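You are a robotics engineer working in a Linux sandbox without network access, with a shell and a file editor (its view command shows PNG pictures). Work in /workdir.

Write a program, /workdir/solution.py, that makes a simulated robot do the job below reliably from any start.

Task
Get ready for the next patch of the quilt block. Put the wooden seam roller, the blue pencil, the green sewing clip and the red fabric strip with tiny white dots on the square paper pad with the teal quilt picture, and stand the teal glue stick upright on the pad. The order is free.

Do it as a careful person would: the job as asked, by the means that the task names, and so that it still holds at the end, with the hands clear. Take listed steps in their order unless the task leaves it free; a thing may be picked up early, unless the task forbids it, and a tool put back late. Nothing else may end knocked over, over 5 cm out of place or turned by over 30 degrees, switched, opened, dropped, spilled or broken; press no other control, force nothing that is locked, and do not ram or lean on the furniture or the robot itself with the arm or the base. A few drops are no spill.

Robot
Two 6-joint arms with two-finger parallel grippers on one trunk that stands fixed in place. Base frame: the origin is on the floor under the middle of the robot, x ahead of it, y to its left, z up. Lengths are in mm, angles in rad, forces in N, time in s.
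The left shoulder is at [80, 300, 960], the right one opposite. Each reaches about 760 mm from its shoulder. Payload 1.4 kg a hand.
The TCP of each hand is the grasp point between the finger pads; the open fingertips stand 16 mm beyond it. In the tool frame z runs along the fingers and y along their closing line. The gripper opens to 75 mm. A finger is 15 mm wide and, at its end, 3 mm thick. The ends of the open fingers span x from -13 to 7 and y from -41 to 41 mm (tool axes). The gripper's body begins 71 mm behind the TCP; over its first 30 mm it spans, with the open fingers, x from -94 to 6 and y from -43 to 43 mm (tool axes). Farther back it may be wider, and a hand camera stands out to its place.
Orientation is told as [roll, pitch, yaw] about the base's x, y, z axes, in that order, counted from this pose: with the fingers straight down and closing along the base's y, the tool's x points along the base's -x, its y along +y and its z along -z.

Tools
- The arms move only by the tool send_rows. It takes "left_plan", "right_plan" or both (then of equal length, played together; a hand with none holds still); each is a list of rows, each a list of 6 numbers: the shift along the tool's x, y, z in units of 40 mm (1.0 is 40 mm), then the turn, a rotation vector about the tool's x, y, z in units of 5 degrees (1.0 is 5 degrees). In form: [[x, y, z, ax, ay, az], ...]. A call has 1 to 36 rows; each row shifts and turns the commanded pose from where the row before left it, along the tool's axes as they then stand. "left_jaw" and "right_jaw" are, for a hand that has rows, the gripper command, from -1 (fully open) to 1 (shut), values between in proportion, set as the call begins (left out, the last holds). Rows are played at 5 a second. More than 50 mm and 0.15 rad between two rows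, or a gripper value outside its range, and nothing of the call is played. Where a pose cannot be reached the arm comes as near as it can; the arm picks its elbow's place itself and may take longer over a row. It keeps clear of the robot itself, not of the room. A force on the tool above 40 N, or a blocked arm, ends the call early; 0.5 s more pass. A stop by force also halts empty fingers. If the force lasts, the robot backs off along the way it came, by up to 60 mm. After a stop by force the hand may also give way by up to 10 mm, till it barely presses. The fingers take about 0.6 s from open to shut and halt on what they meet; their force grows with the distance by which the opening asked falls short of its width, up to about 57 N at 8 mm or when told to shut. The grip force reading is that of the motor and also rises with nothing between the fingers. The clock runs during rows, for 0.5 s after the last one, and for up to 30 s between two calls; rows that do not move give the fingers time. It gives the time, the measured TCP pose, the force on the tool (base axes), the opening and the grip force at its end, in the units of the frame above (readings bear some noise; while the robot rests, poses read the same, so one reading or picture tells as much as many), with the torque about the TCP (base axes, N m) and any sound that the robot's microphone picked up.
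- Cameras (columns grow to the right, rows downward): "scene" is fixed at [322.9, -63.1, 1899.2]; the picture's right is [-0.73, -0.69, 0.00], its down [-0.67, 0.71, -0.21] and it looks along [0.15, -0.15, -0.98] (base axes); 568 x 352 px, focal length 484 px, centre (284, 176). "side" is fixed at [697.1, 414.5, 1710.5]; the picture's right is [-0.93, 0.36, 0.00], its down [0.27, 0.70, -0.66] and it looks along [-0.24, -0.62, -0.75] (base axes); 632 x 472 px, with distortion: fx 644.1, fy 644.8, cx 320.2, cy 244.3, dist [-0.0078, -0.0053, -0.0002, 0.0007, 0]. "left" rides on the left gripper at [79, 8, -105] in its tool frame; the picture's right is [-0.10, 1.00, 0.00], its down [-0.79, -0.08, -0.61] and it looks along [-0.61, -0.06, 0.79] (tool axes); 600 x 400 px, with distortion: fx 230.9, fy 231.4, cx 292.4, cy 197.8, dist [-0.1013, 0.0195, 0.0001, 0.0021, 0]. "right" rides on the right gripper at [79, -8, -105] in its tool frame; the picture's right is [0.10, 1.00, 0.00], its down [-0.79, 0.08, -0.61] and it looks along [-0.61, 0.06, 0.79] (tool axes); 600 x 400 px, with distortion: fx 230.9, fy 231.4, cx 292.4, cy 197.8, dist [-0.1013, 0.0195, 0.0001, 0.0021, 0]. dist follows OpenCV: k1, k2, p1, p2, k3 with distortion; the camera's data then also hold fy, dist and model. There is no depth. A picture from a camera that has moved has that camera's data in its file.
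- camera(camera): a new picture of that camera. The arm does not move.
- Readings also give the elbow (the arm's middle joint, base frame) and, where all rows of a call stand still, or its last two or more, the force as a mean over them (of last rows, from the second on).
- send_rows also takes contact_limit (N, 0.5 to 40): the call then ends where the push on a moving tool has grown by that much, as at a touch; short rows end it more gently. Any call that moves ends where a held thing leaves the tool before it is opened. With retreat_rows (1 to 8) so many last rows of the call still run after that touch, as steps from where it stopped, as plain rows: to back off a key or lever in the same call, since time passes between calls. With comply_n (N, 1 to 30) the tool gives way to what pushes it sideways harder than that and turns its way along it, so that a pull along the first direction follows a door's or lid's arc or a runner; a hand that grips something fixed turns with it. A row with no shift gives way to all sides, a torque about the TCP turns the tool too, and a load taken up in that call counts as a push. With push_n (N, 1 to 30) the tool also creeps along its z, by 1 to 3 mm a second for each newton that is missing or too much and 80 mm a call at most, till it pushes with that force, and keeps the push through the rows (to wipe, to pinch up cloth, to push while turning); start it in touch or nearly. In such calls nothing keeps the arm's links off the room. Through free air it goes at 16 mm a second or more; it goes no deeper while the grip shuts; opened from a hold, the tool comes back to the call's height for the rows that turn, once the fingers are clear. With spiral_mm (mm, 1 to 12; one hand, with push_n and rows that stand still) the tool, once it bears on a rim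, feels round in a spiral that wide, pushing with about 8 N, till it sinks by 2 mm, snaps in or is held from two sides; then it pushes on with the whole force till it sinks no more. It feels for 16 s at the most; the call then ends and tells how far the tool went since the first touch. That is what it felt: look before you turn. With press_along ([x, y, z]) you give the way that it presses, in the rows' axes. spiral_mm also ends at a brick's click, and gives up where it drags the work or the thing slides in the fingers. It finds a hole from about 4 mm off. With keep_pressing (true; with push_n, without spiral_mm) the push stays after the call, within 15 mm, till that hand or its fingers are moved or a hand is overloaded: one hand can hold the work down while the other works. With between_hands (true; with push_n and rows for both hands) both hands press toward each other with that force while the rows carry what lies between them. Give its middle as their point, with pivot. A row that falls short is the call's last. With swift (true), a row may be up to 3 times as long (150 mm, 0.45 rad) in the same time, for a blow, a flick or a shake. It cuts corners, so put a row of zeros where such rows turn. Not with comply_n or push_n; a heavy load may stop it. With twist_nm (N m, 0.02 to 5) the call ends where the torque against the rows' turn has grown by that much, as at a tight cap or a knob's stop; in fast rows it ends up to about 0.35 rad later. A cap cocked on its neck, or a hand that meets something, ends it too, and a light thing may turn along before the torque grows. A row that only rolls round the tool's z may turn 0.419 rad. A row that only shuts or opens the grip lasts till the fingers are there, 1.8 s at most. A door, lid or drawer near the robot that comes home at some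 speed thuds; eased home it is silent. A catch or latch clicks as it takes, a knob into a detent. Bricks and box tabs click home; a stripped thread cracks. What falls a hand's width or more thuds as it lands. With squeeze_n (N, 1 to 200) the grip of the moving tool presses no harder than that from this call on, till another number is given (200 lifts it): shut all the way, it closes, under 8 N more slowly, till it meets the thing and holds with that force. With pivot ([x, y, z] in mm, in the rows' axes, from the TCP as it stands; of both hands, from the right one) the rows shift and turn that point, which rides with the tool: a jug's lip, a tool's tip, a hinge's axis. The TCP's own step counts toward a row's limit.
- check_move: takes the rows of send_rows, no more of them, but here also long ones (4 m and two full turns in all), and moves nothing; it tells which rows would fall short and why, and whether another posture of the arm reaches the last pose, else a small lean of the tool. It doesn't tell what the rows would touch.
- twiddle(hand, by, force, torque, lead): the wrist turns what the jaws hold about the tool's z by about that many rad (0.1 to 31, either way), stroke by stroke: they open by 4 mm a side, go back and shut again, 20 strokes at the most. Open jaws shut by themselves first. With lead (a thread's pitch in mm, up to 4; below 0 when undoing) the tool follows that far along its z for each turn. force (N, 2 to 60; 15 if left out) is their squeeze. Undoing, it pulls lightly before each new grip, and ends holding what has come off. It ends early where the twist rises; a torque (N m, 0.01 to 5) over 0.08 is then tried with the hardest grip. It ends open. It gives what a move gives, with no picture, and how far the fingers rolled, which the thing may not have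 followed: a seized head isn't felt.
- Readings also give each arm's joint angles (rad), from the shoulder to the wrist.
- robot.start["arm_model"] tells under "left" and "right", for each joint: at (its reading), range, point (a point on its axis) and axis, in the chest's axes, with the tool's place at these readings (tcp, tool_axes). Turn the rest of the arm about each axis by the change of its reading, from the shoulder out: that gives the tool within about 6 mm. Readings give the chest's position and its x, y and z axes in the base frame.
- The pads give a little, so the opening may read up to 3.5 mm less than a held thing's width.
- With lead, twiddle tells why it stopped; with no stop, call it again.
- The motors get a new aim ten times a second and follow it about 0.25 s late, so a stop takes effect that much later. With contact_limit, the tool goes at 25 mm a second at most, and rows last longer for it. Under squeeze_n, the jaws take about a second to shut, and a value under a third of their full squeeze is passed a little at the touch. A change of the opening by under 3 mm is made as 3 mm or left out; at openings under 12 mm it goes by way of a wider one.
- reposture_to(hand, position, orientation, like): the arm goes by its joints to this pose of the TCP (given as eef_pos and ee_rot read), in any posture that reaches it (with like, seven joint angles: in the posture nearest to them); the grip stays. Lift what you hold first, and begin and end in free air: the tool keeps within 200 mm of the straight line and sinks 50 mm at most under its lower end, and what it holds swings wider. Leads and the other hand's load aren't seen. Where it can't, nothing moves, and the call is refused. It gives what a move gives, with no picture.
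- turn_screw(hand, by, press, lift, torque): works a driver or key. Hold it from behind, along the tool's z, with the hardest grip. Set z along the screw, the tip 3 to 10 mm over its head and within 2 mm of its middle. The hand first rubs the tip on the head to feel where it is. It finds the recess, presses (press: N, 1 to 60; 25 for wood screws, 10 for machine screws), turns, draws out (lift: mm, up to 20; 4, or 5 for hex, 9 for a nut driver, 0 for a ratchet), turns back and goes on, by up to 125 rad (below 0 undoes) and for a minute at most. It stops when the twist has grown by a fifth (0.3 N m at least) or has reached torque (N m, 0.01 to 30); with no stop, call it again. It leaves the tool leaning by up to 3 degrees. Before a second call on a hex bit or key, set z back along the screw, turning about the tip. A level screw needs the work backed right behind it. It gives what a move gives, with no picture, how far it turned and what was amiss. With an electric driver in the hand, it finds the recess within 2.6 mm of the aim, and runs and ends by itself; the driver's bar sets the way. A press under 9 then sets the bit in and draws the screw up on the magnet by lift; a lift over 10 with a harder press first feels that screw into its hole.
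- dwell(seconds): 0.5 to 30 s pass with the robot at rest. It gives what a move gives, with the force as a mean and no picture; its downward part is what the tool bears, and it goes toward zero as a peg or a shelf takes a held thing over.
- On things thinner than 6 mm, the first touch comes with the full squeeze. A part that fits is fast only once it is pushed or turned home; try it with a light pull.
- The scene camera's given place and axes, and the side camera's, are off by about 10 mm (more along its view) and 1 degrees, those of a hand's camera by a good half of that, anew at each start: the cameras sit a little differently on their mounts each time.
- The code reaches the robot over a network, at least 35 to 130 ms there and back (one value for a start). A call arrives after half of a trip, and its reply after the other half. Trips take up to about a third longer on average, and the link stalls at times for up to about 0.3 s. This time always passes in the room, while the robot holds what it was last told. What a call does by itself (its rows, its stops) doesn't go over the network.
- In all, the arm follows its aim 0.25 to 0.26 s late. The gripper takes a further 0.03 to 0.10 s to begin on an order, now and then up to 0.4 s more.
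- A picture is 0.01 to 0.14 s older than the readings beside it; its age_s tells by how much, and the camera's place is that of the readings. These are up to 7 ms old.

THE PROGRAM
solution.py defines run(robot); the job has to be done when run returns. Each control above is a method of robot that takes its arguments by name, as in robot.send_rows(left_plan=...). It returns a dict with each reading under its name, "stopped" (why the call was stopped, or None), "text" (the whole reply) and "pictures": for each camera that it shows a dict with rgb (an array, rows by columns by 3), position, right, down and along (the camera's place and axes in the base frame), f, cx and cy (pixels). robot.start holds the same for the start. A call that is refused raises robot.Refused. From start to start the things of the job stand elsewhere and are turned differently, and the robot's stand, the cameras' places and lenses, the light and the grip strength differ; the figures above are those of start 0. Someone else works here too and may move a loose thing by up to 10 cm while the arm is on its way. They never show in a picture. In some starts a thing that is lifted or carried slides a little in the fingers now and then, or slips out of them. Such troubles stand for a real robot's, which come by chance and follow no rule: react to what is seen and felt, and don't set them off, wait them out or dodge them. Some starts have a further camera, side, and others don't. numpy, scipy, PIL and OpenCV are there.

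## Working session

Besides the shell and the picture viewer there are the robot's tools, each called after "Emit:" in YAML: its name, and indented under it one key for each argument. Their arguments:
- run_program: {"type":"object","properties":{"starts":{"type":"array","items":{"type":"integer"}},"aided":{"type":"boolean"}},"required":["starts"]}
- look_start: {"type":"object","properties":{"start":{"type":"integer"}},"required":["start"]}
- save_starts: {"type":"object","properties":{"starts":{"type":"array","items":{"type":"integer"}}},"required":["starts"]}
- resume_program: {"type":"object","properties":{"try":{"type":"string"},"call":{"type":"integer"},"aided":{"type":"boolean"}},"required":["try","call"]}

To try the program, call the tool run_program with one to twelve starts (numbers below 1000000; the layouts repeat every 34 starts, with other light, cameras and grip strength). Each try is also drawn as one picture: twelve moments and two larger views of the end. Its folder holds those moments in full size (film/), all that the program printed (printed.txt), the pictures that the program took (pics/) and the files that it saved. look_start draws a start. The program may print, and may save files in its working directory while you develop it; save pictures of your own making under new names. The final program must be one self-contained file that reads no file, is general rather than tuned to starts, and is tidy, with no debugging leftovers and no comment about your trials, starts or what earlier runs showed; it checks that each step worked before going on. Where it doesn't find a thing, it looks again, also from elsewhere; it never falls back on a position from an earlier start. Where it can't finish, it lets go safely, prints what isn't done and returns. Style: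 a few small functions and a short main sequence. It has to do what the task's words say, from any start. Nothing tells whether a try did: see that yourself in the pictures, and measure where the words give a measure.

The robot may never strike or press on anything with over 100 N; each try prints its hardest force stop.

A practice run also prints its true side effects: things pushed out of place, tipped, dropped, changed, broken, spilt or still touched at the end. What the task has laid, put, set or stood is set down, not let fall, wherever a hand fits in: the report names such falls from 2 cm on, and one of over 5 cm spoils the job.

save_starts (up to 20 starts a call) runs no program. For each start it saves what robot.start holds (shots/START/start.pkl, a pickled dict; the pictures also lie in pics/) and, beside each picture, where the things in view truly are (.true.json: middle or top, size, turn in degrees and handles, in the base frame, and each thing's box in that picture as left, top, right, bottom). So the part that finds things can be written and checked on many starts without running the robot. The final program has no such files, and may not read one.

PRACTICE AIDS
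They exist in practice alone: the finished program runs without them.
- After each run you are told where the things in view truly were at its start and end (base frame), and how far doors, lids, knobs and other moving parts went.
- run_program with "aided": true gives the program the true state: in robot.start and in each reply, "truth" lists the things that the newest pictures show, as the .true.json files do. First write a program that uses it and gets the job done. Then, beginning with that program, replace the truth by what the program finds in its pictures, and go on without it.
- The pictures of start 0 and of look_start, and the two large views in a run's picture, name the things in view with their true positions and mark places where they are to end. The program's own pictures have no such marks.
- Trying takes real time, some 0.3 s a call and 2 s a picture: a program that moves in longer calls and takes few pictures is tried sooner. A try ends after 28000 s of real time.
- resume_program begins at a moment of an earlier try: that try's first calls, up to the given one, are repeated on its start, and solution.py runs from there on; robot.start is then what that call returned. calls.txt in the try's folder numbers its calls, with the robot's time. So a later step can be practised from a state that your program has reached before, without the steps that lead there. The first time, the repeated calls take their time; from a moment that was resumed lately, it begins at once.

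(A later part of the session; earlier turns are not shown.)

Emit:
run_program:
  starts: [16,19,7,0]
  aided: true

```text
start 16: the program ran to its end; ended at 437 s after 196 calls; force stops 0; side effects: none; picture: runs/014_start16/film.png
truly, at the start (base frame, mm): dotted fabric strip middle [539.0, -176.0, 902.0], its own corners [[490.0, -152.0, 900.0], [496.0, -188.0, 900.0], [588.0, -198.0, 900.0], [582.0, -161.0, 900.0]], 100% lying open; foundation paper pad middle [470.0, -20.0, 903.0], turned -90.0 degrees; seam roller middle [377.0, 123.0, 911.0], turned 162.0 degrees; pencil middle [371.0, -292.0, 904.0], turned -74.0 degrees; sewing clip middle [430.0, -190.0, 904.0], turned 67.0 degrees; glue stick middle [610.0, -30.0, 942.0], turned -90.0 degrees; seam roller wheel middle [319.0, 143.0, 915.0], turned to 9.5 degrees (shut 0.0, open 360.0); green clip jaw middle [430.0, -189.0, 908.0], turned to -0.0 degrees (shut 0.0, open 36.0); iron cord middle [619.0, 465.0, 921.0]; glue stick cap middle [610.0, -30.0, 982.0], turned -90.0 degrees; spare bobbin middle [628.0, -637.0, 912.0], turned -90.0 degrees
truly, at the end (base frame, mm): dotted fabric strip middle [426.0, 25.0, 910.0], its own corners [[414.0, -28.0, 907.0], [447.0, -13.0, 907.0], [440.0, 75.0, 907.0], [405.0, 64.0, 907.0]], 100% lying open; foundation paper pad middle [480.0, -5.0, 903.0], turned -93.0 degrees; seam roller middle [539.0, -1.0, 918.0], turned -113.0 degrees; pencil middle [484.0, -19.0, 911.0], turned 54.0 degrees; sewing clip middle [477.0, -46.0, 911.0], turned 56.0 degrees; glue stick middle [467.0, 17.0, 947.0], turned 8.0 degrees; iron cord middle [619.0, 465.0, 921.0]; spare bobbin middle [628.0, -637.0, 912.0], turned -90.0 degrees; wound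 bobbin middle [628.0, -673.0, 912.0], turned -90.0 degrees; wound bobbin middle [668.0, -637.0, 912.0], turned -90.0 degrees
truly, parts that move: seam roller wheel turns from 0 (shut) to 360 (open) degrees: 9.5 at the start, 0.2 to 9.5 on the way, 1.1 at the end; green clip jaw turns from 0 (shut) to 36 (open) degrees: -0 at the start, -0 to -0 on the way, -0 at the end; iron heat dial turns from 0 (shut) to 210 (open) degrees: 0 at the start, 0 to 0 on the way, 0 at the end; thread tension dial turns from -90 (shut) to 90 (open) degrees: -0 at the start, -0 to -0 on the way, -0 at the end; presser foot lever turns from 0 (shut) to 50 (open) degrees: 49.4 at the start, 49.4 to 49.4 on the way, 49.4 at the end; bobbin cover slides from 0 (shut) to 45 (open) mm: 0 at the start, 0 to 0 on the way, 0 at the end; presser foot slides from 0 (shut) to 9 (open) mm: 8.9 at the start, 8.9 to 8.9 on the way, 8.9 at the end
All five things are on the pad.
sim 436 s, real 287 s

start 19: the program ran to its end; ended at 490 s after 233 calls; force stops 0; side effects: none; picture: runs/014_start19/film.png
truly, at the start (base frame, mm): dotted fabric strip middle [539.0, 74.0, 902.0], its own corners [[490.0, 98.0, 900.0], [496.0, 62.0, 900.0], [588.0, 52.0, 900.0], [582.0, 89.0, 900.0]], 100% lying open; foundation paper pad middle [422.0, 229.0, 903.0], turned -170.0 degrees; seam roller middle [400.0, 474.0, 911.0], turned -140.0 degrees; pencil middle [356.0, -95.0, 904.0], turned 38.0 degrees; sewing clip middle [440.0, 33.0, 904.0], turned 67.0 degrees; glue stick middle [610.0, 220.0, 942.0], turned -90.0 degrees; seam roller wheel middle [352.0, 434.0, 915.0], turned to 9.5 degrees (shut 0.0, open 360.0); glue stick cap middle [610.0, 220.0, 982.0], turned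 -90.0 degrees; green clip jaw middle [440.0, 34.0, 908.0], turned to -0.0 degrees (shut 0.0, open 36.0); wound bobbin middle [628.0, -423.0, 912.0], turned -90.0 degrees; spare bobbin middle [628.0, -387.0, 912.0], turned -90.0 degrees; spare bobbin middle [668.0, -423.0, 912.0], turned -90.0 degrees
truly, at the end (base frame, mm): dotted fabric strip middle [374.0, 195.0, 910.0], its own corners [[411.0, 227.0, 907.0], [379.0, 239.0, 907.0], [340.0, 159.0, 907.0], [377.0, 153.0, 907.0]], 93% lying open; foundation paper pad middle [422.0, 234.0, 903.0], turned -171.0 degrees; seam roller middle [411.0, 291.0, 918.0], turned -170.0 degrees; pencil middle [441.0, 221.0, 911.0], turned -122.0 degrees; sewing clip middle [423.0, 251.0, 911.0], turned 39.0 degrees; glue stick middle [462.0, 191.0, 947.0], turned 165.0 degrees; seam roller wheel middle [350.0, 279.0, 922.0], turned to 52.2 degrees (shut 0.0, open 360.0); green clip jaw middle [424.0, 252.0, 915.0], turned to -0.0 degrees (shut 0.0, open 36.0); iron cord middle [619.0, 715.0, 921.0]; wound bobbin middle [628.0, -423.0, 912.0], turned -90.0 degrees; glue stick cap middle [462.0, 191.0, 987.0], turned 167.0 degrees; spare bobbin middle [628.0, -387.0, 912.0], turned -90.0 degrees
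truly, parts that move: seam roller wheel turns from 0 (shut) to 360 (open) degrees: 9.5 at the start, 9.4 to 55.6 on the way, 52.2 at the end; green clip jaw turns from 0 (shut) to 36 (open) degrees: -0 at the start, -0 to -0 on the way, -0 at the end; iron heat dial turns from 0 (shut) to 210 (open) degrees: 0 at the start, 0 to 0 on the way, 0 at the end; iron steam button slides from 0 (shut) to 4 (open) mm: -0 at the start, -0 to -0 on the way, -0 at the end; thread tension dial turns from -90 (shut) to 90 (open) degrees: -0 at the start, -0 to -0 on the way, -0 at the end; thread take-up lever turns from 0 (shut) to 48 (open) degrees: 0.2 at the start, 0.2 to 0.2 on the way, 0.2 at the end; bobbin cover slides from 0 (shut) to 45 (open) mm: 0 at the start, 0 to 0 on the way, 0 at the end
All five things are on the pad.
sim 489 s, real 310 s

start 7: the program ran to its end; ended at 451 s after 204 calls; force stops 0; side effects: none; picture: runs/014_start7/film.png
truly, at the start (base frame, mm): dotted fabric strip middle [539.0, -26.0, 902.0], its own corners [[490.0, -2.0, 900.0], [496.0, -38.0, 900.0], [588.0, -48.0, 900.0], [582.0, -11.0, 900.0]], 100% lying open; foundation paper pad middle [460.0, 117.0, 903.0], turned -13.0 degrees; seam roller middle [476.0, 324.0, 911.0], turned -130.0 degrees; pencil middle [509.0, -227.0, 904.0], turned -144.0 degrees; sewing clip middle [340.0, -87.0, 904.0], turned 159.0 degrees; glue stick middle [610.0, 120.0, 942.0], turned -90.0 degrees; seam roller wheel middle [436.0, 277.0, 915.0], turned to 9.5 degrees (shut 0.0, open 360.0); glue stick cap middle [610.0, 120.0, 982.0], turned -90.0 degrees; green clip jaw middle [339.0, -87.0, 908.0], turned to -0.0 degrees (shut 0.0, open 36.0); spare bobbin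 middle [628.0, -487.0, 912.0], turned -90.0 degrees; wound bobbin middle [628.0, -523.0, 912.0], turned -90.0 degrees; wound bobbin middle [668.0, -487.0, 912.0], turned -90.0 degrees
truly, at the end (base frame, mm): dotted fabric strip middle [436.0, 95.0, 914.0], its own corners [[401.0, 57.0, 908.0], [425.0, 56.0, 907.0], [469.0, 133.0, 910.0], [444.0, 134.0, 907.0]], 59% lying open; foundation paper pad middle [458.0, 117.0, 903.0], turned -13.0 degrees; seam roller middle [516.0, 100.0, 918.0], turned -98.0 degrees; pencil middle [382.0, 135.0, 911.0], turned -103.0 degrees; sewing clip middle [431.0, 176.0, 911.0], turned 108.0 degrees; glue stick middle [492.0, 163.0, 947.0], turned 153.0 degrees; iron cord middle [619.0, 615.0, 921.0]; wound bobbin middle [628.0, -523.0, 912.0], turned -90.0 degrees; spare bobbin middle [628.0, -487.0, 912.0], turned -90.0 degrees
truly, parts that move: seam roller wheel turns from 0 (shut) to 360 (open) degrees: 9.5 at the start, 9.2 to 10.9 on the way, 10.9 at the end; green clip jaw turns from 0 (shut) to 36 (open) degrees: -0 at the start, -0 to -0 on the way, -0 at the end; iron heat dial turns from 0 (shut) to 210 (open) degrees: 0 at the start, 0 to 0 on the way, 0 at the end; sewing machine power switch turns from -14 (shut) to 14 (open) degrees: 14 at the start, 14 to 14 on the way, 14 at the end; speed slider slides from 0 (shut) to 40 (open) mm: 0 at the start, 0 to 0 on the way, 0 at the end; stitch length dial turns from -60 (shut) to 60 (open) degrees: -60 at the start, -60 to -60 on the way, -60 at the end; thread tension dial turns from -90 (shut) to 90 (open) degrees: -0 at the start, -0 to -0 on the way, -0 at the end; bobbin cover slides from 0 (shut) to 45 (open) mm: 0 at the start, 0 to 0 on the way, 0 at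 the end
All five things are on the pad.
sim 451 s, real 289 s

start 0: the program ran to its end; ended at 490 s after 240 calls; force stops 0; side effects: none; picture: runs/014_start0/film.png
truly, at the start (base frame, mm): dotted fabric strip middle [589.0, -276.0, 902.0], its own corners [[540.0, -252.0, 900.0], [546.0, -288.0, 900.0], [638.0, -298.0, 900.0], [632.0, -261.0, 900.0]], 100% lying open; foundation paper pad middle [520.0, -120.0, 903.0], turned -90.0 degrees; seam roller middle [481.0, 56.0, 911.0], turned -124.0 degrees; pencil middle [487.0, -352.0, 904.0], turned -109.0 degrees; sewing clip middle [382.0, -239.0, 904.0], turned 166.0 degrees; glue stick middle [660.0, -130.0, 942.0], turned -90.0 degrees; green clip jaw middle [381.0, -239.0, 908.0], turned to -0.0 degrees (shut 0.0, open 36.0); seam roller wheel middle [446.0, 5.0, 915.0], turned to 9.5 degrees (shut 0.0, open 360.0); iron cord middle [669.0, 365.0, 921.0]; glue stick cap middle [660.0, -130.0, 982.0], turned -90.0 degrees; pale dotted fabric strip middle [733.0, -267.0, 903.0], its own corners [[680.0, -233.0, 903.0], [678.0, -270.0, 903.0], [787.0, -298.0, 903.0], [788.0, -261.0, 903.0]], 100% lying open; pale flowered fabric strip middle [735.0, -271.0, 904.0], its own corners [[678.0, -244.0, 904.0], [681.0, -281.0, 903.0], [792.0, -295.0, 903.0], [789.0, -258.0, 903.0]], 100% lying open; dark striped fabric strip middle [733.0, -351.0, 903.0], its own corners [[666.0, -317.0, 903.0], [665.0, -354.0, 903.0], [800.0, -382.0, 904.0], [801.0, -345.0, 904.0]], 100% lying open; plain fabric strip middle [736.0, -275.0, 905.0], its own corners [[678.0, -251.0, 907.0], [682.0, -286.0, 903.0], [794.0, -298.0, 903.0], [790.0, -261.0, 904.0]], 100% lying open; dark leafy fabric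 strip middle [734.0, -356.0, 905.0], its own corners [[668.0, -321.0, 904.0], [666.0, -357.0, 903.0], [800.0, -388.0, 903.0], [802.0, -352.0, 905.0]], 100% lying open; seam allowance ruler middle [723.0, -445.0, 904.0], turned -4.0 degrees
truly, at the end (base frame, mm): dotted fabric strip middle [525.0, -93.0, 909.0], its own corners [[487.0, -131.0, 907.0], [524.0, -138.0, 907.0], [561.0, -55.0, 907.0], [524.0, -50.0, 907.0]], 100% lying open; foundation paper pad middle [520.0, -120.0, 903.0], turned -90.0 degrees; seam roller middle [451.0, -114.0, 918.0], turned -85.0 degrees; pencil middle [596.0, -122.0, 911.0], turned -96.0 degrees; sewing clip middle [544.0, -189.0, 911.0], turned -105.0 degrees; glue stick middle [525.0, -178.0, 947.0], turned 3.0 degrees
truly, parts that move: green clip jaw turns from 0 (shut) to 36 (open) degrees: -0 at the start, -0 to -0 on the way, -0 at the end; seam roller wheel turns from 0 (shut) to 360 (open) degrees: 9.5 at the start, 9.1 to 120.4 on the way, 120.4 at the end; iron heat dial turns from 0 (shut) to 210 (open) degrees: 0 at the start, 0 to 0 on the way, 0 at the end; iron steam button slides from 0 (shut) to 4 (open) mm: -0 at the start, -0 to -0 on the way, -0 at the end; thread tension dial turns from -90 (shut) to 90 (open) degrees: -0 at the start, -0 to -0 on the way, -0 at the end; thread take-up lever turns from 0 (shut) to 48 (open) degrees: 0.2 at the start, 0.2 to 0.2 on the way, 0.2 at the end; bobbin cover slides from 0 (shut) to 45 (open) mm: 0 at the start, 0 to 0 on the way, 0 at the end; sewing machine power switch turns from -14 (shut) to 14 (open) degrees: 14 at the start, 14 to 14 on the way, 14 at the end
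All five things are on the pad.
sim 490 s, real 323 s
```

```bash
cd /workdir/runs; for s in 16 19 7 0; do echo == $s; sed -n '/DROPPED/,$p' 014_start$s/dbg.txt | grep -v -E "scene (clip|pencil)|touch err" | sed 's/np.float64//;s/array//' | cut -c1-150 | head -22; done
```

```text
== 16
 347.6 DROPPED at 1.0 [452.9  26.3 997.3]
 347.6   dropped TRUE [436.9  23.2] -79 {'tilt': 90, 'foot_top_z': [902.0, 937.0]} INHAND [ -27.1    2.1 -122.1]
 355.3   find#24 hand stick: [430.8  17.9] -173 c0.90 m9 err [ 4. -7.] 86
 363.1   find#-1 scene stick: [428.7  18.6] -173 c0.79 m7 err [ 2.9 -8.9] 86 <<<<
 363.1 PLAN glue stick right tilt 25 lean 0 skew 0 [428.7  18.6] -> [454.2  13.1] -31 m56
 373.2   find#26 hand stick: [429.7  18.8] -174 c0.88 m8 err [ 2.9 -7.9] 85
 376.6   find#27 hand stick: [429.5  19.8] -170 c0.91 m8 err [ 1.9 -7.9] 88
 385.6   pick w 22.9 51.7 [ 4.1 -0.   0.5]
 406.2   carried True w 22.7 over [-0.6 -1.3 32.3]
 406.2   carried TRUE [453.8  12. ] 24 {'tilt': 1, 'foot_top_z': [937.0, 1017.0]} INHAND [ -0.1  -0.3 -11.9]
 426.1   find#29 hand stick: [468.5  25.6]  -31 up c0.87 m44 err [ 2.4 -1.6] -0
 436.2   PAD now [11.9 14.2] 20
 436.2 PAD MOVED [11.9 14.2] -2.9083129310611397
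== 19
 416.5 DROPPED at 1.0 [492.7 204.5 992.4]
 416.5   dropped TRUE [495.5 218.4] -138 {'tilt': 84, 'foot_top_z': [902.0, 945.0]} INHAND [  -9.9   11.6 -112.1]
 423.6   find#34 hand stick: [495.  220.5]  128 c0.88 m17 err [-1.1 -1.9] 85
 429.1 PLAN glue stick left tilt 30 lean -0 skew 16 [492.  223.3] -> [486.2 193. ] 57 m32
 436.1   find#36 hand stick: [493.7 218.5]  124 c0.92 m21 err [ 1.2 -1.3] 82
 439.4   find#37 hand stick: [492.3 218.9]  121 c0.89 m21 err [ 2.  -2.5] 79
 447.2   pick w 22.7 56.3 [1.1 0.  0.5]
 462.4   carried True w 22.7 over [ 0.7  1.9 21.8]
 462.4   carried TRUE [486.  192.2] -177 {'tilt': 5, 'foot_top_z': [932.0, 1015.0]} INHAND [ 2.8  0.8 -4.4]
 479.8   find#39 hand stick: [483.4 199.7]   57 up c0.91 m40 err [-0.1 -1.6] 0
 489.3   PAD now [-4.1  5. ] 9
 489.3 PAD MOVED [-4.1  5. ] -1.2296089211672356
== 7
 379.2 DROPPED at 0.45 [557.2 159.1 991.3]
 379.2   dropped TRUE [595.7 272.4] 67 {'tilt': 92, 'foot_top_z': [896.0, 933.0]} INHAND [  22.5  114.5 -113.2]
 386.4   find#28 hand stick: [591.1 280.7]  160 c0.89 m-95 err [5.8 7.4] -87 <<<<
 392.8   find#-1 scene stick: [587.1 276. ]  154 c0.76 m-93 err [-0.1  9.3] 87 <<<<
 392.8 PLAN glue stick left tilt 30 lean 0 skew 0 [587.1 276. ] -> [498.  175.9] -88 m33
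 399.5   find#30 hand stick: [588.  273.3]  153 c0.91 m-92 err [-2.2  7.4] 86
 403.1   find#31 hand stick: [588.  273.3]  153 c0.91 m-92 err [-2.2  7.4] 86
 409.7   pick w 22.9 50.4 [ 2.7 -0.   3.9]
 428.2   carried True w 22.8 over [ 2.  -0.1 46.1]
 428.2   carried TRUE [500.8 178.3] 153 {'tilt': 4, 'foot_top_z': [952.0, 1034.0]} INHAND [ 2.5 -1.1 -9.7]
 444.8   find#33 hand stick: [498.9 177.9]  -88 up c0.89 m30 err [-0.3  0.3] -0
== 0
 402.9 DROPPED at 1.0 [512.5 -91.2 992.5]
 402.9   dropped TRUE [518.8 -92.1] -6 {'tilt': 90, 'foot_top_z': [902.0, 937.0]} INHAND [  -8.2   -7.8 -114.6]
 410.6   find#33 hand stick: [517.9 -99.2]  -95 c0.87 m17 err [-0.2 -7.2] -89
 417.1   find#-1 scene stick: [ 514.6 -100.9]  -94 c0.88 m18 err [-3.3 -9.2] -88 <<<<
 417.1 PLAN glue stick right tilt 40 lean 0 skew -24 [ 514.6 -100.9] -> [ 528.4 -186.5] -44 m16
 424.9   find#35 hand stick: [ 518.7 -100.2]  -97 c0.87 m18 err [ 0.7 -8. ] 89
 428.5   find#36 hand stick: [518.9 -98.2]  -95 c0.84 m16 err [ 0.7 -6. ] -89
 437.1   pick w 22.8 57.0 [ 5.6  0.  -2.3]
 453.1   carried True w 22.8 over [ 0.6 -0.1 45.3]
 453.1   carried TRUE [ 529.3 -184.9] 5 {'tilt': 1, 'foot_top_z': [953.0, 1033.0]} INHAND [ 1.  -1.5 -8.9]
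 461.8    STOP None ["right hand out of reach, approached as far as the arm can: row 1 (row 1: the arm can't take that pose from this posture; short b
 469.4   find#38 hand stick: [ 539.7 -186.4]  -44 up c0.88 m16 err [ 1.2 -4.7] -0
 485.7   find#41 hand clip: [ 554.3 -199.3]   35 c0.85 m3 err [ 7.4 -1.4] -40
```

```bash
cd /workdir/dev; ls; cat build.sh; wc -l p_*.py; cat p_head.py p_view.py p_pad.py
```

```text
base0.py
build.sh
cal.pkl
cal2.pkl
cal3.pkl
cal4.pkl
cam0.py
dbg.py
e1.py
e2.py
e3.py
e4.py
e5.py
e6.py
e7.py
ed.py
f1.py
h0.png
kin0.py
lib.py
m0.png
m12.png
m18.png
m6.png
mont.py
p_arm.py
p_arm0.py
p_head.py
p_kin.py
p_main.py
p_pad.py
p_plan.py
p_things.py
p_view.py
padfit0.py
r25_0.pkl
r25_1.pkl
r29_0.pkl
r29_1.pkl
s0.png
scene.pkl
t.py
t10.py
t11.py
t12.py
t13.py
t14.py
t15.py
t16.py
t17.py
t18.py
t19.py
t2.py
t20.py
t21.py
t22.py
t23.py
t24.py
t25.py
t26.py
t27.py
t28.py
t29.py
t3.py
t30.py
t31.py
t4.py
t5.py
t6.py
t7.py
t8.py
t9.py
tcal.py
tplan.py
v.py
v2.py
z.png
cd /workdir/dev; cat p_head.py p_view.py p_pad.py p_kin.py p_things.py p_arm.py p_plan.py p_main.py "$@" > ../solution.py; python3 -m py_compile ../solution.py; wc -l ../solution.py
  258 p_arm.py
  183 p_arm0.py
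   60 p_head.py
   43 p_kin.py
  216 p_main.py
  134 p_pad.py
  147 p_plan.py
  230 p_things.py
   37 p_view.py
 1308 total
"""Put the seam roller, pencil, sewing clip, dotted strip and glue stick on the paper pad.

The pad's printed cover is the yardstick: it fixes the table frame for the scene camera, and each
arm measures its own joint errors and camera mount against it. Lengths are mm, angles rad.
"""
from dataclasses import dataclass, replace
from itertools import product
from operator import itemgetter

import cv2
import numpy as np
from scipy.optimize import least_squares
from scipy.spatial.transform import Rotation

TABLE, MAT_TOP, PAD_TOP = 900.0, 902.0, 906.7
PAD_HALF = np.array([92.0, 95.0])
UP = np.array([0.0, 0.0, 1.0])
rad = np.radians


# ---------------------------------------------------------------- geometry

def turn(axis, angle):
    """Rotation matrices about the x, y or z axis (0, 1, 2)."""
    angle = np.asarray(angle, float)
    i, j = (axis + 1) % 3, (axis + 2) % 3
    out = np.zeros(angle.shape + (3, 3))
    out[..., axis, axis] = 1
    out[..., i, i] = out[..., j, j] = np.cos(angle)
    out[..., j, i] = np.sin(angle)
    out[..., i, j] = -np.sin(angle)
    return out


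def spin(vector):
    return Rotation.from_rotvec(vector).as_matrix()


def rotvec(matrix):
    return Rotation.from_matrix(matrix).as_rotvec()


def wrap(angle, period=2 * np.pi):
    return (angle + period / 2) % period - period / 2


def unit(angle):
    return np.stack([np.cos(angle), np.sin(angle)], -1)


def at_height(xy, z):
    xy = np.asarray(xy, float)
    return np.concatenate([xy, np.broadcast_to(z, xy.shape[:-1])[..., None]], -1)


def grid(low, high, step):
    """Points of a rectangle as an image-shaped array: x along its columns, y along its rows."""
    return np.stack(np.meshgrid(np.arange(low[0], high[0], step), np.arange(low[1], high[1], step)), -1)


# ---------------------------------------------------------------- pictures

@dataclass
class View:
    """A picture with its lens, and the place and axes (columns) of its camera."""
    rgb: np.ndarray
    lens: np.ndarray
    dist: np.ndarray
    place: np.ndarray
    axes: np.ndarray

    @staticmethod
    def of(picture):
        f = picture["f"]
        lens = np.array([[f, 0, picture["cx"]], [0, picture.get("fy", f), picture["cy"]], [0, 0, 1.0]])
        axes = spin(rotvec(np.array([picture["right"], picture["down"], picture["along"]], float).T))
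        return View(np.asarray(picture["rgb"], np.float32), lens, np.array(picture.get("dist", [0] * 5), float),
                    np.array(picture["position"], float), axes)

    def nudged(self, change):
        return replace(self, place=self.place + change[:3], axes=spin(change[3:]) @ self.axes)

    def pixels(self, points):
        local = (points - self.place) @ self.axes
        x, y = (local[..., i] / np.maximum(local[..., 2], 1e-3) for i in (0, 1))
        k1, k2, p1, p2, k3 = self.dist
        r2 = np.minimum(x * x + y * y, 9)
        gain = 1 + r2 * (k1 + r2 * (k2 + r2 * k3))
        bent = np.stack([x * gain + 2 * p1 * x * y + p2 * (r2 + 2 * x * x),
                         y * gain + 2 * p2 * x * y + p1 * (r2 + 2 * y * y)], -1)
        return np.clip(bent * self.lens.diagonal()[:2] + self.lens[:2, 2], -1e4, 1e4)

    def colours(self, points):
        """Colours at an image-shaped array of points; black outside the picture."""
        return cv2.remap(self.rgb, self.pixels(points).astype(np.float32), None, cv2.INTER_LINEAR)


# ---------------------------------------------------------------- the pad

LOGS = (10.6, 28.1, 45.9, 63.1)     # half widths of the quilt block's nested squares
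BLOCK_Y, BANNER_Y = -8.2, 57.9      # the block's middle and the banner's lower edge on the cover


@dataclass
class Pad:
    middle: np.ndarray
    yaw: float

    def outward(self, xy):
        """Cover coordinates to table coordinates."""
        return self.middle + xy @ turn(2, self.yaw)[:2, :2].T

    def inward(self, xy):
        return (xy - self.middle) @ turn(2, self.yaw)[:2, :2]

    def margin(self, xy):
        """How far points lie inside the pad's outline."""
        return (PAD_HALF - abs(self.inward(xy))).min(-1)

    def nudged(self, change):
        return Pad(self.middle + change[:2], self.yaw + change[2])

    def apart(self, other):
        """How far the print lies from that of the pad in another pose."""
        return np.linalg.norm(self.outward(EDGE_POINTS) - other.outward(EDGE_POINTS), axis=1).max()


def cover_tealness(xy):
    """How teal the cover's print is at points of the cover."""
    x, y = xy[..., 0], xy[..., 1] - BLOCK_Y
    ring = np.maximum(abs(x), abs(y))
    teal = (ring < LOGS[3]) & (np.searchsorted(LOGS, np.maximum(x, y)) == np.searchsorted(LOGS, ring))
    banner = (xy[..., 1] > BANNER_Y) & (abs(xy) < PAD_HALF).all(-1)
    return np.where(ring < LOGS[0], -1.5, teal + 0.85 * banner).astype(np.float32)


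def cover_edges():
    """Points on the borders of the teal print, and their normals toward the lighter side."""
    (a, b, c, d), (w, h), low = LOGS, PAD_HALF - [0, BLOCK_Y], BANNER_Y - BLOCK_Y
    outlines = ([(-w, low), (w, low), (w, h), (-w, h), (-w, low)],
                [(-d, c), (-c, c), (-c, b), (-b, b), (-b, a), (a, a), (a, -b), (b, -b), (b, -c), (c, -c),
                 (c, -d), (d, -d), (d, d), (-d, d), (-d, c)])
    points, normals = [], []
    for outline in map(np.array, outlines):
        for start, end in zip(outline, outline[1:]):
            length = np.linalg.norm(end - start)
            along = (end - start) / length
            for s in np.linspace(3, length - 3, int(length / 5)):
                points.append(start + s * along + [0, BLOCK_Y])
                normals.append([along[1], -along[0]])
    return np.array(points), np.array(normals)


EDGE_POINTS, EDGE_NORMALS = cover_edges()


def tealness(view, xy):
    """How teal a picture is at points of the pad's plane, and where it is light enough to tell."""
    rgb = view.colours(at_height(xy, PAD_TOP))
    teal, lit = (rgb[..., 2] - rgb[..., 0]) / (rgb.sum(-1) + 90), rgb.max(-1) > 55
    return np.clip(teal - np.median(teal[lit] if lit.any() else 0), -0.15, 0.1) * lit, lit


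def match_cover(view, low, high, yaws, step=4.0):
    """The best match of the cover's print within a rectangle of the table: (score, pad)."""
    spots = grid(np.array(low) - 112, np.array(high) + 112, step)
    teal, lit = tealness(view, spots)
    teal = np.where(lit & (teal > -0.06), teal.clip(0, 0.06), 0.025)    # what covers the print tells nothing
    teal += 0.004 * (np.indices(teal.shape).sum(0) % 2)                 # keeps blank areas from matching
    window, best = grid((-112, -112), (112, 112), step), (-1.0, None)
    for yaw in yaws:
        model = cover_tealness(Pad(np.zeros(2), yaw).inward(window)).clip(0)
        scores = cv2.matchTemplate(teal.astype(np.float32), model, cv2.TM_CCOEFF_NORMED)
        _, score, _, (column, row) = cv2.minMaxLoc(scores)
        if score > best[0]:
            best = score, Pad(spots[row, column] + 112, yaw)
    return best


def align_cover(view, pad):
    """Moves the camera till the teal of its picture lies on that of the print, blurred at first: (match, view)."""
    spots = grid((-99, -102), (100, 103), 3.0)
    slack, x = np.repeat([60, rad(10)], 3), np.zeros(6)

    def standard(image, weight, blur):
        image = cv2.GaussianBlur(image * weight, (0, 0), blur) / (cv2.GaussianBlur(weight, (0, 0), blur) + 0.01)
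        image = (image - np.average(image, weights=weight + 1e-6)) * weight
        return image.ravel() / (np.linalg.norm(image) + 1e-9)

    for blur in np.repeat([4, 2, 1], 5):
        shown = [tealness(view.nudged(y * slack), pad.outward(spots)) for y in (x, *(x + 0.01 * np.eye(6)))]
        weight = np.all([lit for _, lit in shown], 0).astype(np.float32)
        now, *moved = (standard(teal, weight, blur) for teal, _ in shown)
        model, slope = standard(cover_tealness(spots), weight, blur), (moved - now) / 0.01
        x += np.linalg.solve(slope @ slope.T + 0.002 * np.eye(6), slope @ (model - now) - 0.002 * x)
    return now @ model, view.nudged(x * slack)


def edge_misfit(view, pad, reach):
    """Finds the print's edges within reach (px) of where they should be; gives their misfit for any view and pad."""
    def pixels(v, p, points):
        return v.pixels(at_height(p.outward(points), PAD_TOP))

    middle = pixels(view, pad, EDGE_POINTS)
    along = pixels(view, pad, EDGE_POINTS + EDGE_NORMALS[:, ::-1] * [1, -1]) - middle
    across = along[:, ::-1] * [1, -1] / (np.linalg.norm(along, axis=1)[:, None] + 1e-9)
    across *= np.sign((across * (pixels(view, pad, EDGE_POINTS + EDGE_NORMALS) - middle)).sum(1))[:, None]
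    lines = middle[:, None] + across[:, None] * np.arange(-reach - 1, reach + 1.01, 0.125)[:, None]
    rgb = cv2.remap(cv2.GaussianBlur(view.rgb, (0, 0), 0.7), lines.astype(np.float32), None, cv2.INTER_CUBIC)
    warmth = rgb @ np.float32([1, 0, -0.5])
    rise = cv2.GaussianBlur(warmth[:, 16:] - warmth[:, :-16], (9, 1), 0)
    peak = rise.argmax(1)
    good = (rise.max(1) > 6) & (peak > 0) & (peak < rise.shape[1] - 1) & (rgb.max(-1).min(1) > 45)
    found = lines[good, peak[good] + 8]
    return lambda v, p=pad: ((pixels(v, p, EDGE_POINTS[good]) - found) * across[good]).sum(1)


def fit_cover(view, pad, camera_slack, pad_slack):
    """Moves camera and pad, each within its slack, till the print fits: (view, pad, share of edges that fit)."""
    slack = np.r_[np.repeat(camera_slack, 3), np.repeat(pad_slack, (2, 1))]
    x = np.zeros(9)

    def moved(y):
        return view.nudged((y * slack)[:6]), pad.nudged((y * slack)[6:])

    for reach in (3, 2, 1.5):
        misfit = edge_misfit(*moved(x), reach)
        x = least_squares(lambda y: np.r_[np.arcsinh(misfit(*moved(y)) * 4 / reach), 0.7 * y], x, max_nfev=20).x
    return *moved(x), (abs(misfit(*moved(x))) < 0.7).sum() / len(EDGE_POINTS)
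```

```bash
cd /workdir/dev; cat p_kin.py p_things.py
```

```text
# ---------------------------------------------------------------- arm kinematics

SHOULDER_OUT, UPPER_ARM, FOREARM, WRIST, ELBOW_ZERO = 20.0, 264.0, 252.2, 74.0, 0.240
WRIST_TO_TCP = np.array([44.0, 0.0, 166.3])
JOINT_LOW = np.array([-2.0, -0.45, 0.50, -1.45, -1.2, -1.95])
JOINT_HIGH = np.array([2.0, 1.9, 2.70, 1.48, 1.2, 1.95])
FINGERS_DOWN = np.diag([-1.0, 1.0, -1.0])
FINGERTIPS = np.array([[7.0, -39.3, 16.0], [7.0, 39.3, 16.0]])      # the corners that the hand camera sees


def tool_axes(heading, tilt=0.0, lean=0.0):
    """Fingers down, then swung sideways by lean and toward the heading by tilt; the camera trails."""
    return turn(2, heading) @ turn(1, np.negative(tilt)) @ turn(0, lean) @ FINGERS_DOWN


def forward(base, joints):
    swing, shoulder, elbow, wrist, side, roll = np.moveaxis(joints, -1, 0)
    forearm, pitch = shoulder + elbow - ELBOW_ZERO, np.pi - shoulder - elbow - wrist
    out = SHOULDER_OUT + UPPER_ARM * np.sin(shoulder) + FOREARM * np.sin(forearm) + WRIST * np.sin(pitch)
    up = UPPER_ARM * np.cos(shoulder) + FOREARM * np.cos(forearm) - WRIST * np.cos(pitch)
    axes = turn(2, swing) @ turn(1, -pitch) @ turn(0, side) @ turn(2, roll) @ FINGERS_DOWN
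    return base + at_height(unit(swing) * out[..., None], up) + axes @ WRIST_TO_TCP, axes


def inverse(base, place, axes):
    """Joint angles for poses; a pose beyond reach gives a straight elbow, which is out of range."""
    wrist = place - axes @ WRIST_TO_TCP - base
    swing = np.arctan2(wrist[..., 1], wrist[..., 0])
    local = turn(2, -swing) @ axes @ FINGERS_DOWN
    pitch = np.arctan2(-local[..., 0, 2], local[..., 2, 2])
    out = np.hypot(wrist[..., 0], wrist[..., 1]) - SHOULDER_OUT - WRIST * np.sin(pitch)
    up = wrist[..., 2] + WRIST * np.cos(pitch)
    bend = np.arccos(np.clip((out ** 2 + up ** 2 - UPPER_ARM ** 2 - FOREARM ** 2) / (2 * UPPER_ARM * FOREARM), -1, 1))
    shoulder = np.arctan2(out, up) - np.arctan2(FOREARM * np.sin(bend), UPPER_ARM + FOREARM * np.cos(bend))
    return np.stack([swing, shoulder, bend + ELBOW_ZERO, np.pi - pitch - shoulder - bend - ELBOW_ZERO,
                     -np.arcsin(np.clip(local[..., 1, 2], -1, 1)), np.arctan2(local[..., 1, 0], local[..., 1, 1])], -1)


def joint_room(joints):
    """Distance to the nearest joint limit; below 0 the pose is out of reach."""
    return np.minimum(joints - JOINT_LOW, JOINT_HIGH - joints).min(-1)


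# ---------------------------------------------------------------- the things

def rod(*stations):
    """Corner points of a round body along x, from (x, radius) pairs."""
    ring = unit(np.arange(12) * np.pi / 6)
    return np.array([[x, *(radius * spoke)] for x, radius in stations for spoke in ring])


def box(*spans):
    return np.array(list(product(*spans)), float)


def beads(start, end, radius):
    """Overlapping balls (x, y, z, radius) along a line."""
    count = int(np.ceil(np.linalg.norm(np.subtract(end, start)) / max(radius, 12))) + 1
    return np.c_[np.linspace(start, end, count), np.full(count, radius)]


def carried(balls, place, axes):
    """Balls given in a frame of their own, at one or many poses of that frame."""
    middles = place[..., None, :] + balls[:, :3] @ np.swapaxes(axes, -1, -2)
    return at_height(middles, balls[:, 3])


def gap(balls, others):
    """How far sets of balls keep beside or above other balls."""
    if not len(others):
        return np.full(balls.shape[:-2], np.inf)
    x, y, z, radius = (balls[..., i, None].astype(np.float32) for i in range(4))
    others = others.astype(np.float32)
    apart = np.maximum(np.hypot(x - others[:, 0], y - others[:, 1]), z - others[:, 2])
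    return (apart - radius - others[:, 3]).min((-1, -2))


@dataclass(eq=False)
class Kind:
    """A thing's looks and build. Its x runs along it, and its origin is where it is gripped."""
    name: str
    hue: float          # degrees, of its coloured parts
    hue_span: float
    saturation: float   # the least that counts in full
    parts: list         # corner points of its coloured parts
    balls: np.ndarray   # fill its whole body
    rest: float         # height of its origin when it lies
    width: tuple        # least and greatest reading of the opening when it is held
    opening: float      # of the fingers as they come down on it


STRIP = Kind("fabric strip", -3, 16, 0.30, [box((-46, 46), (-17, 17), (0, 1))],
             np.r_[beads((-40, -10, 0), (40, -10, 0), 9), beads((-40, 10, 0), (40, 10, 0), 9)], 0.5, (0.5, 9), 50)
CLIP = Kind("sewing clip", 135, 24, 0.16, [np.r_[box([-17], (-5, 5), (8, 10)), box((5, 16), (-5, 5), (-1, 2))]],
            beads((-11, 0, 0), (11, 0, 0), 7), 4, (5, 20), 32)
PENCIL = Kind("pencil", -137, 24, 0.09, [rod((-69, 3.8), (69, 3.8))],
              beads((-82, 0, 0), (82, 0, 0), 4), 4, (3, 11), 28)
ROLLER = Kind("seam roller", 32, 11, 0.22,
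              [rod((-72, 8), (-5, 13), (18, 9)), rod((-19, 15), (19, 15))[:, [1, 0, 2]] + [53, 0, 2]],
              np.r_[beads((-61, 0, 0), (25, 0, 0), 13), beads((53, -11, 2), (53, 11, 2), 15)], 12.5, (17, 31), 50)
GLUE = Kind("glue stick", 186, 22, 0.26, [rod((13, 12.5), (47, 12.5))],
            beads((-38, 0, 0), (36, 0, 0), 13), 12.5, (18, 29), 65)
KINDS = STRIP, CLIP, PENCIL, ROLLER, GLUE       # flat things first, so that little is carried over a high one
GLUE_FOOT = 50.0                                # from the glue stick's origin to its foot


@dataclass
class Thing:
    """A thing at rest; with arrays for xy, yaw and ground it stands for many poses."""
    kind: Kind
    xy: np.ndarray
    yaw: float
    upright: bool = False
    ground: float = TABLE

    @property
    def place(self):
        return at_height(self.xy, self.ground + (GLUE_FOOT if self.upright else self.kind.rest))

    @property
    def axes(self):
        return turn(2, self.yaw) @ turn(1, -np.pi / 2 * self.upright)

    def points(self, own):
        return self.place[..., None, :] + own @ np.swapaxes(self.axes, -1, -2)

    def parts(self):
        return [self.points(part) for part in self.kind.parts]

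    def balls(self):
        return carried(self.kind.balls, self.place, self.axes)

    def margin(self, pad):
        """How far all of it lies inside the pad's outline."""
        balls = self.balls()
        return (pad.margin(balls[..., :2]) - balls[..., 3]).min(-1)

    def on(self, pad):
        return replace(self, ground=np.where(pad.margin(self.xy) > 0, PAD_TOP, MAT_TOP if self.upright else TABLE))

    def __getitem__(self, index):
        return replace(self, xy=self.xy[index], yaw=self.yaw[index])


# ---------------------------------------------------------------- finding things

WORK_LOW, WORK_HIGH = np.array([230.0, -650.0]), np.array([740.0, 680.0])
FAINT, SEEN, CLEAR = 0.33, 0.45, 0.65       # contrasts between a thing's outline and its surroundings


def ramp(value, low, high):
    return np.clip((value - low) / (high - low), 0, 1)


def print_mask(view, pad):
    """Where in a picture the pad's teal print is, with a little to spare."""
    spots = grid(-PAD_HALF - 4, PAD_HALF + 4, 1.0)
    teal = cv2.dilate(cover_tealness(spots), np.ones((7, 7), np.uint8)) > 0
    pixels = np.round(view.pixels(at_height(pad.outward(spots[teal]), PAD_TOP))).astype(int)
    mask = np.zeros(view.rgb.shape[:2], np.uint8)
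    column, row = pixels[((pixels >= 0) & (pixels < mask.shape[::-1])).all(1)].T
    mask[row, column] = 1
    return cv2.dilate(mask, np.ones((3, 3), np.uint8)) > 0


def evidence(view, kind, pad):
    """The view with two channels: how far a pixel has the thing's colour, and whether it can tell at all."""
    rgb = view.rgb.reshape(-1, 3)[::7]
    plain = rgb[rgb.min(1) > 0.65 * rgb.max(1)]
    white = np.median(plain[plain.sum(1) >= np.percentile(plain.sum(1), 60)], 0)
    r, g, b = cv2.split(cv2.GaussianBlur(view.rgb, (0, 0), 0.6) / white)
    value, chroma = np.maximum(np.maximum(r, g), b), (r - (g + b) / 2) + 0.866j * (g - b)
    saturation = abs(chroma) / (value + 0.1)
    off_hue = wrap(np.degrees(np.angle(chroma)) - kind.hue, 360)
    alike = ramp(abs(off_hue) / kind.hue_span, 1.2, 0.7) * ramp(saturation / kind.saturation, 0.4, 1)
    telling = 1.0 * ((value > 0.33) | (saturation > 0.12))
    if kind is GLUE:                            # the print is only a shade greener than the cap
        telling *= 1 - alike * print_mask(view, pad) * ramp(off_hue, -3, -6)
    return replace(view, rgb=np.dstack([alike * telling, telling]).astype(np.float32))


def stencil(outlines, shape, rim):
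    """Two sets of weights: for the mean inside some outlines, and for the mean in a rim around them."""
    inner = np.zeros(shape, np.uint8)
    for outline in outlines:
        cv2.fillConvexPoly(inner, cv2.convexHull(np.round(outline * 16).astype(np.int32)), 1, cv2.LINE_8, 4)
    outer = cv2.dilate(inner, np.ones((2 * rim + 1,) * 2, np.uint8)) - inner
    return np.float32([inner / max(inner.sum(), 1), outer / max(outer.sum(), 1)])


def contrast(seen, thing):
    """How well a thing's outline in this pose matches the evidence, up to 1."""
    depth = (thing.place - seen.place) @ seen.axes[:, 2]
    outlines = [seen.pixels(part) for part in thing.parts()]
    low, high = np.vstack(outlines).min(0), np.vstack(outlines).max(0)
    if depth < 50 or (high - low).max() > 500:
        return 0.0
    pixel = max(depth / seen.lens[0, 0], 0.5)
    zoom = pixel / 0.7                          # the window has about 0.7 mm to a pixel
    low, size = low - 12 / zoom, ((high - low) * zoom + 24).astype(int)
    window = cv2.warpAffine(seen.rgb, np.c_[np.eye(2), -low] * zoom, tuple(size))
    weights = stencil([(outline - low) * zoom for outline in outlines], window.shape[:2], 10)
    (inside, inside_told), (around, around_told) = np.tensordot(weights, window, 2)
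    return float(inside / max(inside_told, 0.45) - around / max(around_told, 0.1))


def refine(seen, thing, pad):
    """Shifts and turns a thing till its outline matches best: (contrast, thing)."""
    best = contrast(seen, thing), thing
    reach = max(abs(thing.kind.parts[0][:, 0]))
    for step in (8, 4, 2, 1):
        for _ in range(8):
            start = best[1]
            for angle in rad([0, 180, 90, 270]):
                tried = replace(best[1], xy=best[1].xy + step * unit(best[1].yaw + angle)).on(pad)
                best = max(best, (contrast(seen, tried), tried), key=itemgetter(0))
            for angle in () if thing.upright else (step / reach, -step / reach, np.pi):
                tried = replace(best[1], yaw=best[1].yaw + angle)
                best = max(best, (contrast(seen, tried), tried), key=itemgetter(0))
            if best[1] is start:
                break
    return best


def guesses(seen, kind, upright, pad, step=3.0):
    """The likeliest few poses of a thing anywhere on the table, from the evidence seen from above."""
    spots, yaws = grid(WORK_LOW, WORK_HIGH, step), [0.0] if upright else rad(np.arange(0, 360, 10))
    models = [Thing(kind, np.zeros(2), yaw, upright).parts() for yaw in yaws]
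    stencils = [stencil([part[:, :2] / step + 30 for part in parts], (61, 61), 3) for parts in models]
    top = seen.colours(at_height(spots, models[0][0][:, 2].mean()))
    top = top[..., 0] + 0.4 * (1 - top[..., 1])
    scores = np.array([cv2.filter2D(top, -1, inner - outer) for inner, outer in stencils])
    best = scores.max(0)
    for _ in range(4):
        peak = np.unravel_index(best.argmax(), best.shape)
        if best[peak] > 0.15:
            yield Thing(kind, spots[peak], yaws[scores[:, peak[0], peak[1]].argmax()], upright).on(pad)
        best[np.linalg.norm(spots - spots[peak], axis=-1) < 40] = 0


def dotted(view, strip, pad):
    """Tells the dotted strip from the darker, leafy one by its red against the plain table around it."""
    inner, around = (view.colours(strip.points(at_height(grid(-half, half, 1.5), 0))).reshape(-1, 3)
                     for half in (np.array([40, 14]), np.array([60, 40])))
    red = inner[inner[:, 0] > 1.4 * inner[:, 1], 0]
    plain = around[(around.min(1) > 0.65 * around.max(1)) & (around.max(1) > 70), 0]
    bright = min(len(red), len(plain)) > 50 and np.median(red) > 0.73 * np.median(plain)
    return pad.margin(strip.xy) > 0 or (bright and strip.xy[0] < WORK_HIGH[0] - 45)


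def right_way(view, glue):
    """A toppled glue stick, turned about its cap if the thin teal band near its foot shows on the other side."""
    def band(thing):
        rgb = view.colours(thing.points(at_height(grid((-48, -6), (-14, 7), 2.0), 11)))
        teal = (rgb[..., 2] - rgb[..., 0]) / (rgb.sum(-1) + 90)
        return np.median((teal[:, 3:-3] - np.maximum(teal[:, :-6], teal[:, 6:])).max(1))

    turned = replace(glue, xy=glue.xy + 60 * unit(glue.yaw), yaw=glue.yaw + np.pi)
    return turned if band(turned) > band(glue) + 0.015 else glue


def find(view, kind, last, pad):
    """A thing in a picture, near its last pose or else anywhere; None if it does not show."""
    seen = evidence(view, kind, pad)
    score, thing = refine(seen, last, pad) if last else (0, None)
    if score < (FAINT if kind is STRIP else SEEN) or np.linalg.norm(thing.xy - last.xy) > 25:
        found = [refine(seen, guess, pad) for up in {False, kind is GLUE} for guess in guesses(seen, kind, up, pad)]
        found = [(score + 0.1 * thing.upright, thing) for score, thing in found
                 if (score > FAINT and dotted(view, thing, pad) if kind is STRIP else score > CLEAR)]
        thing = max(found, key=itemgetter(0))[1] if found else None
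    return right_way(view, thing).on(pad) if thing and kind is GLUE and not thing.upright else thing
```

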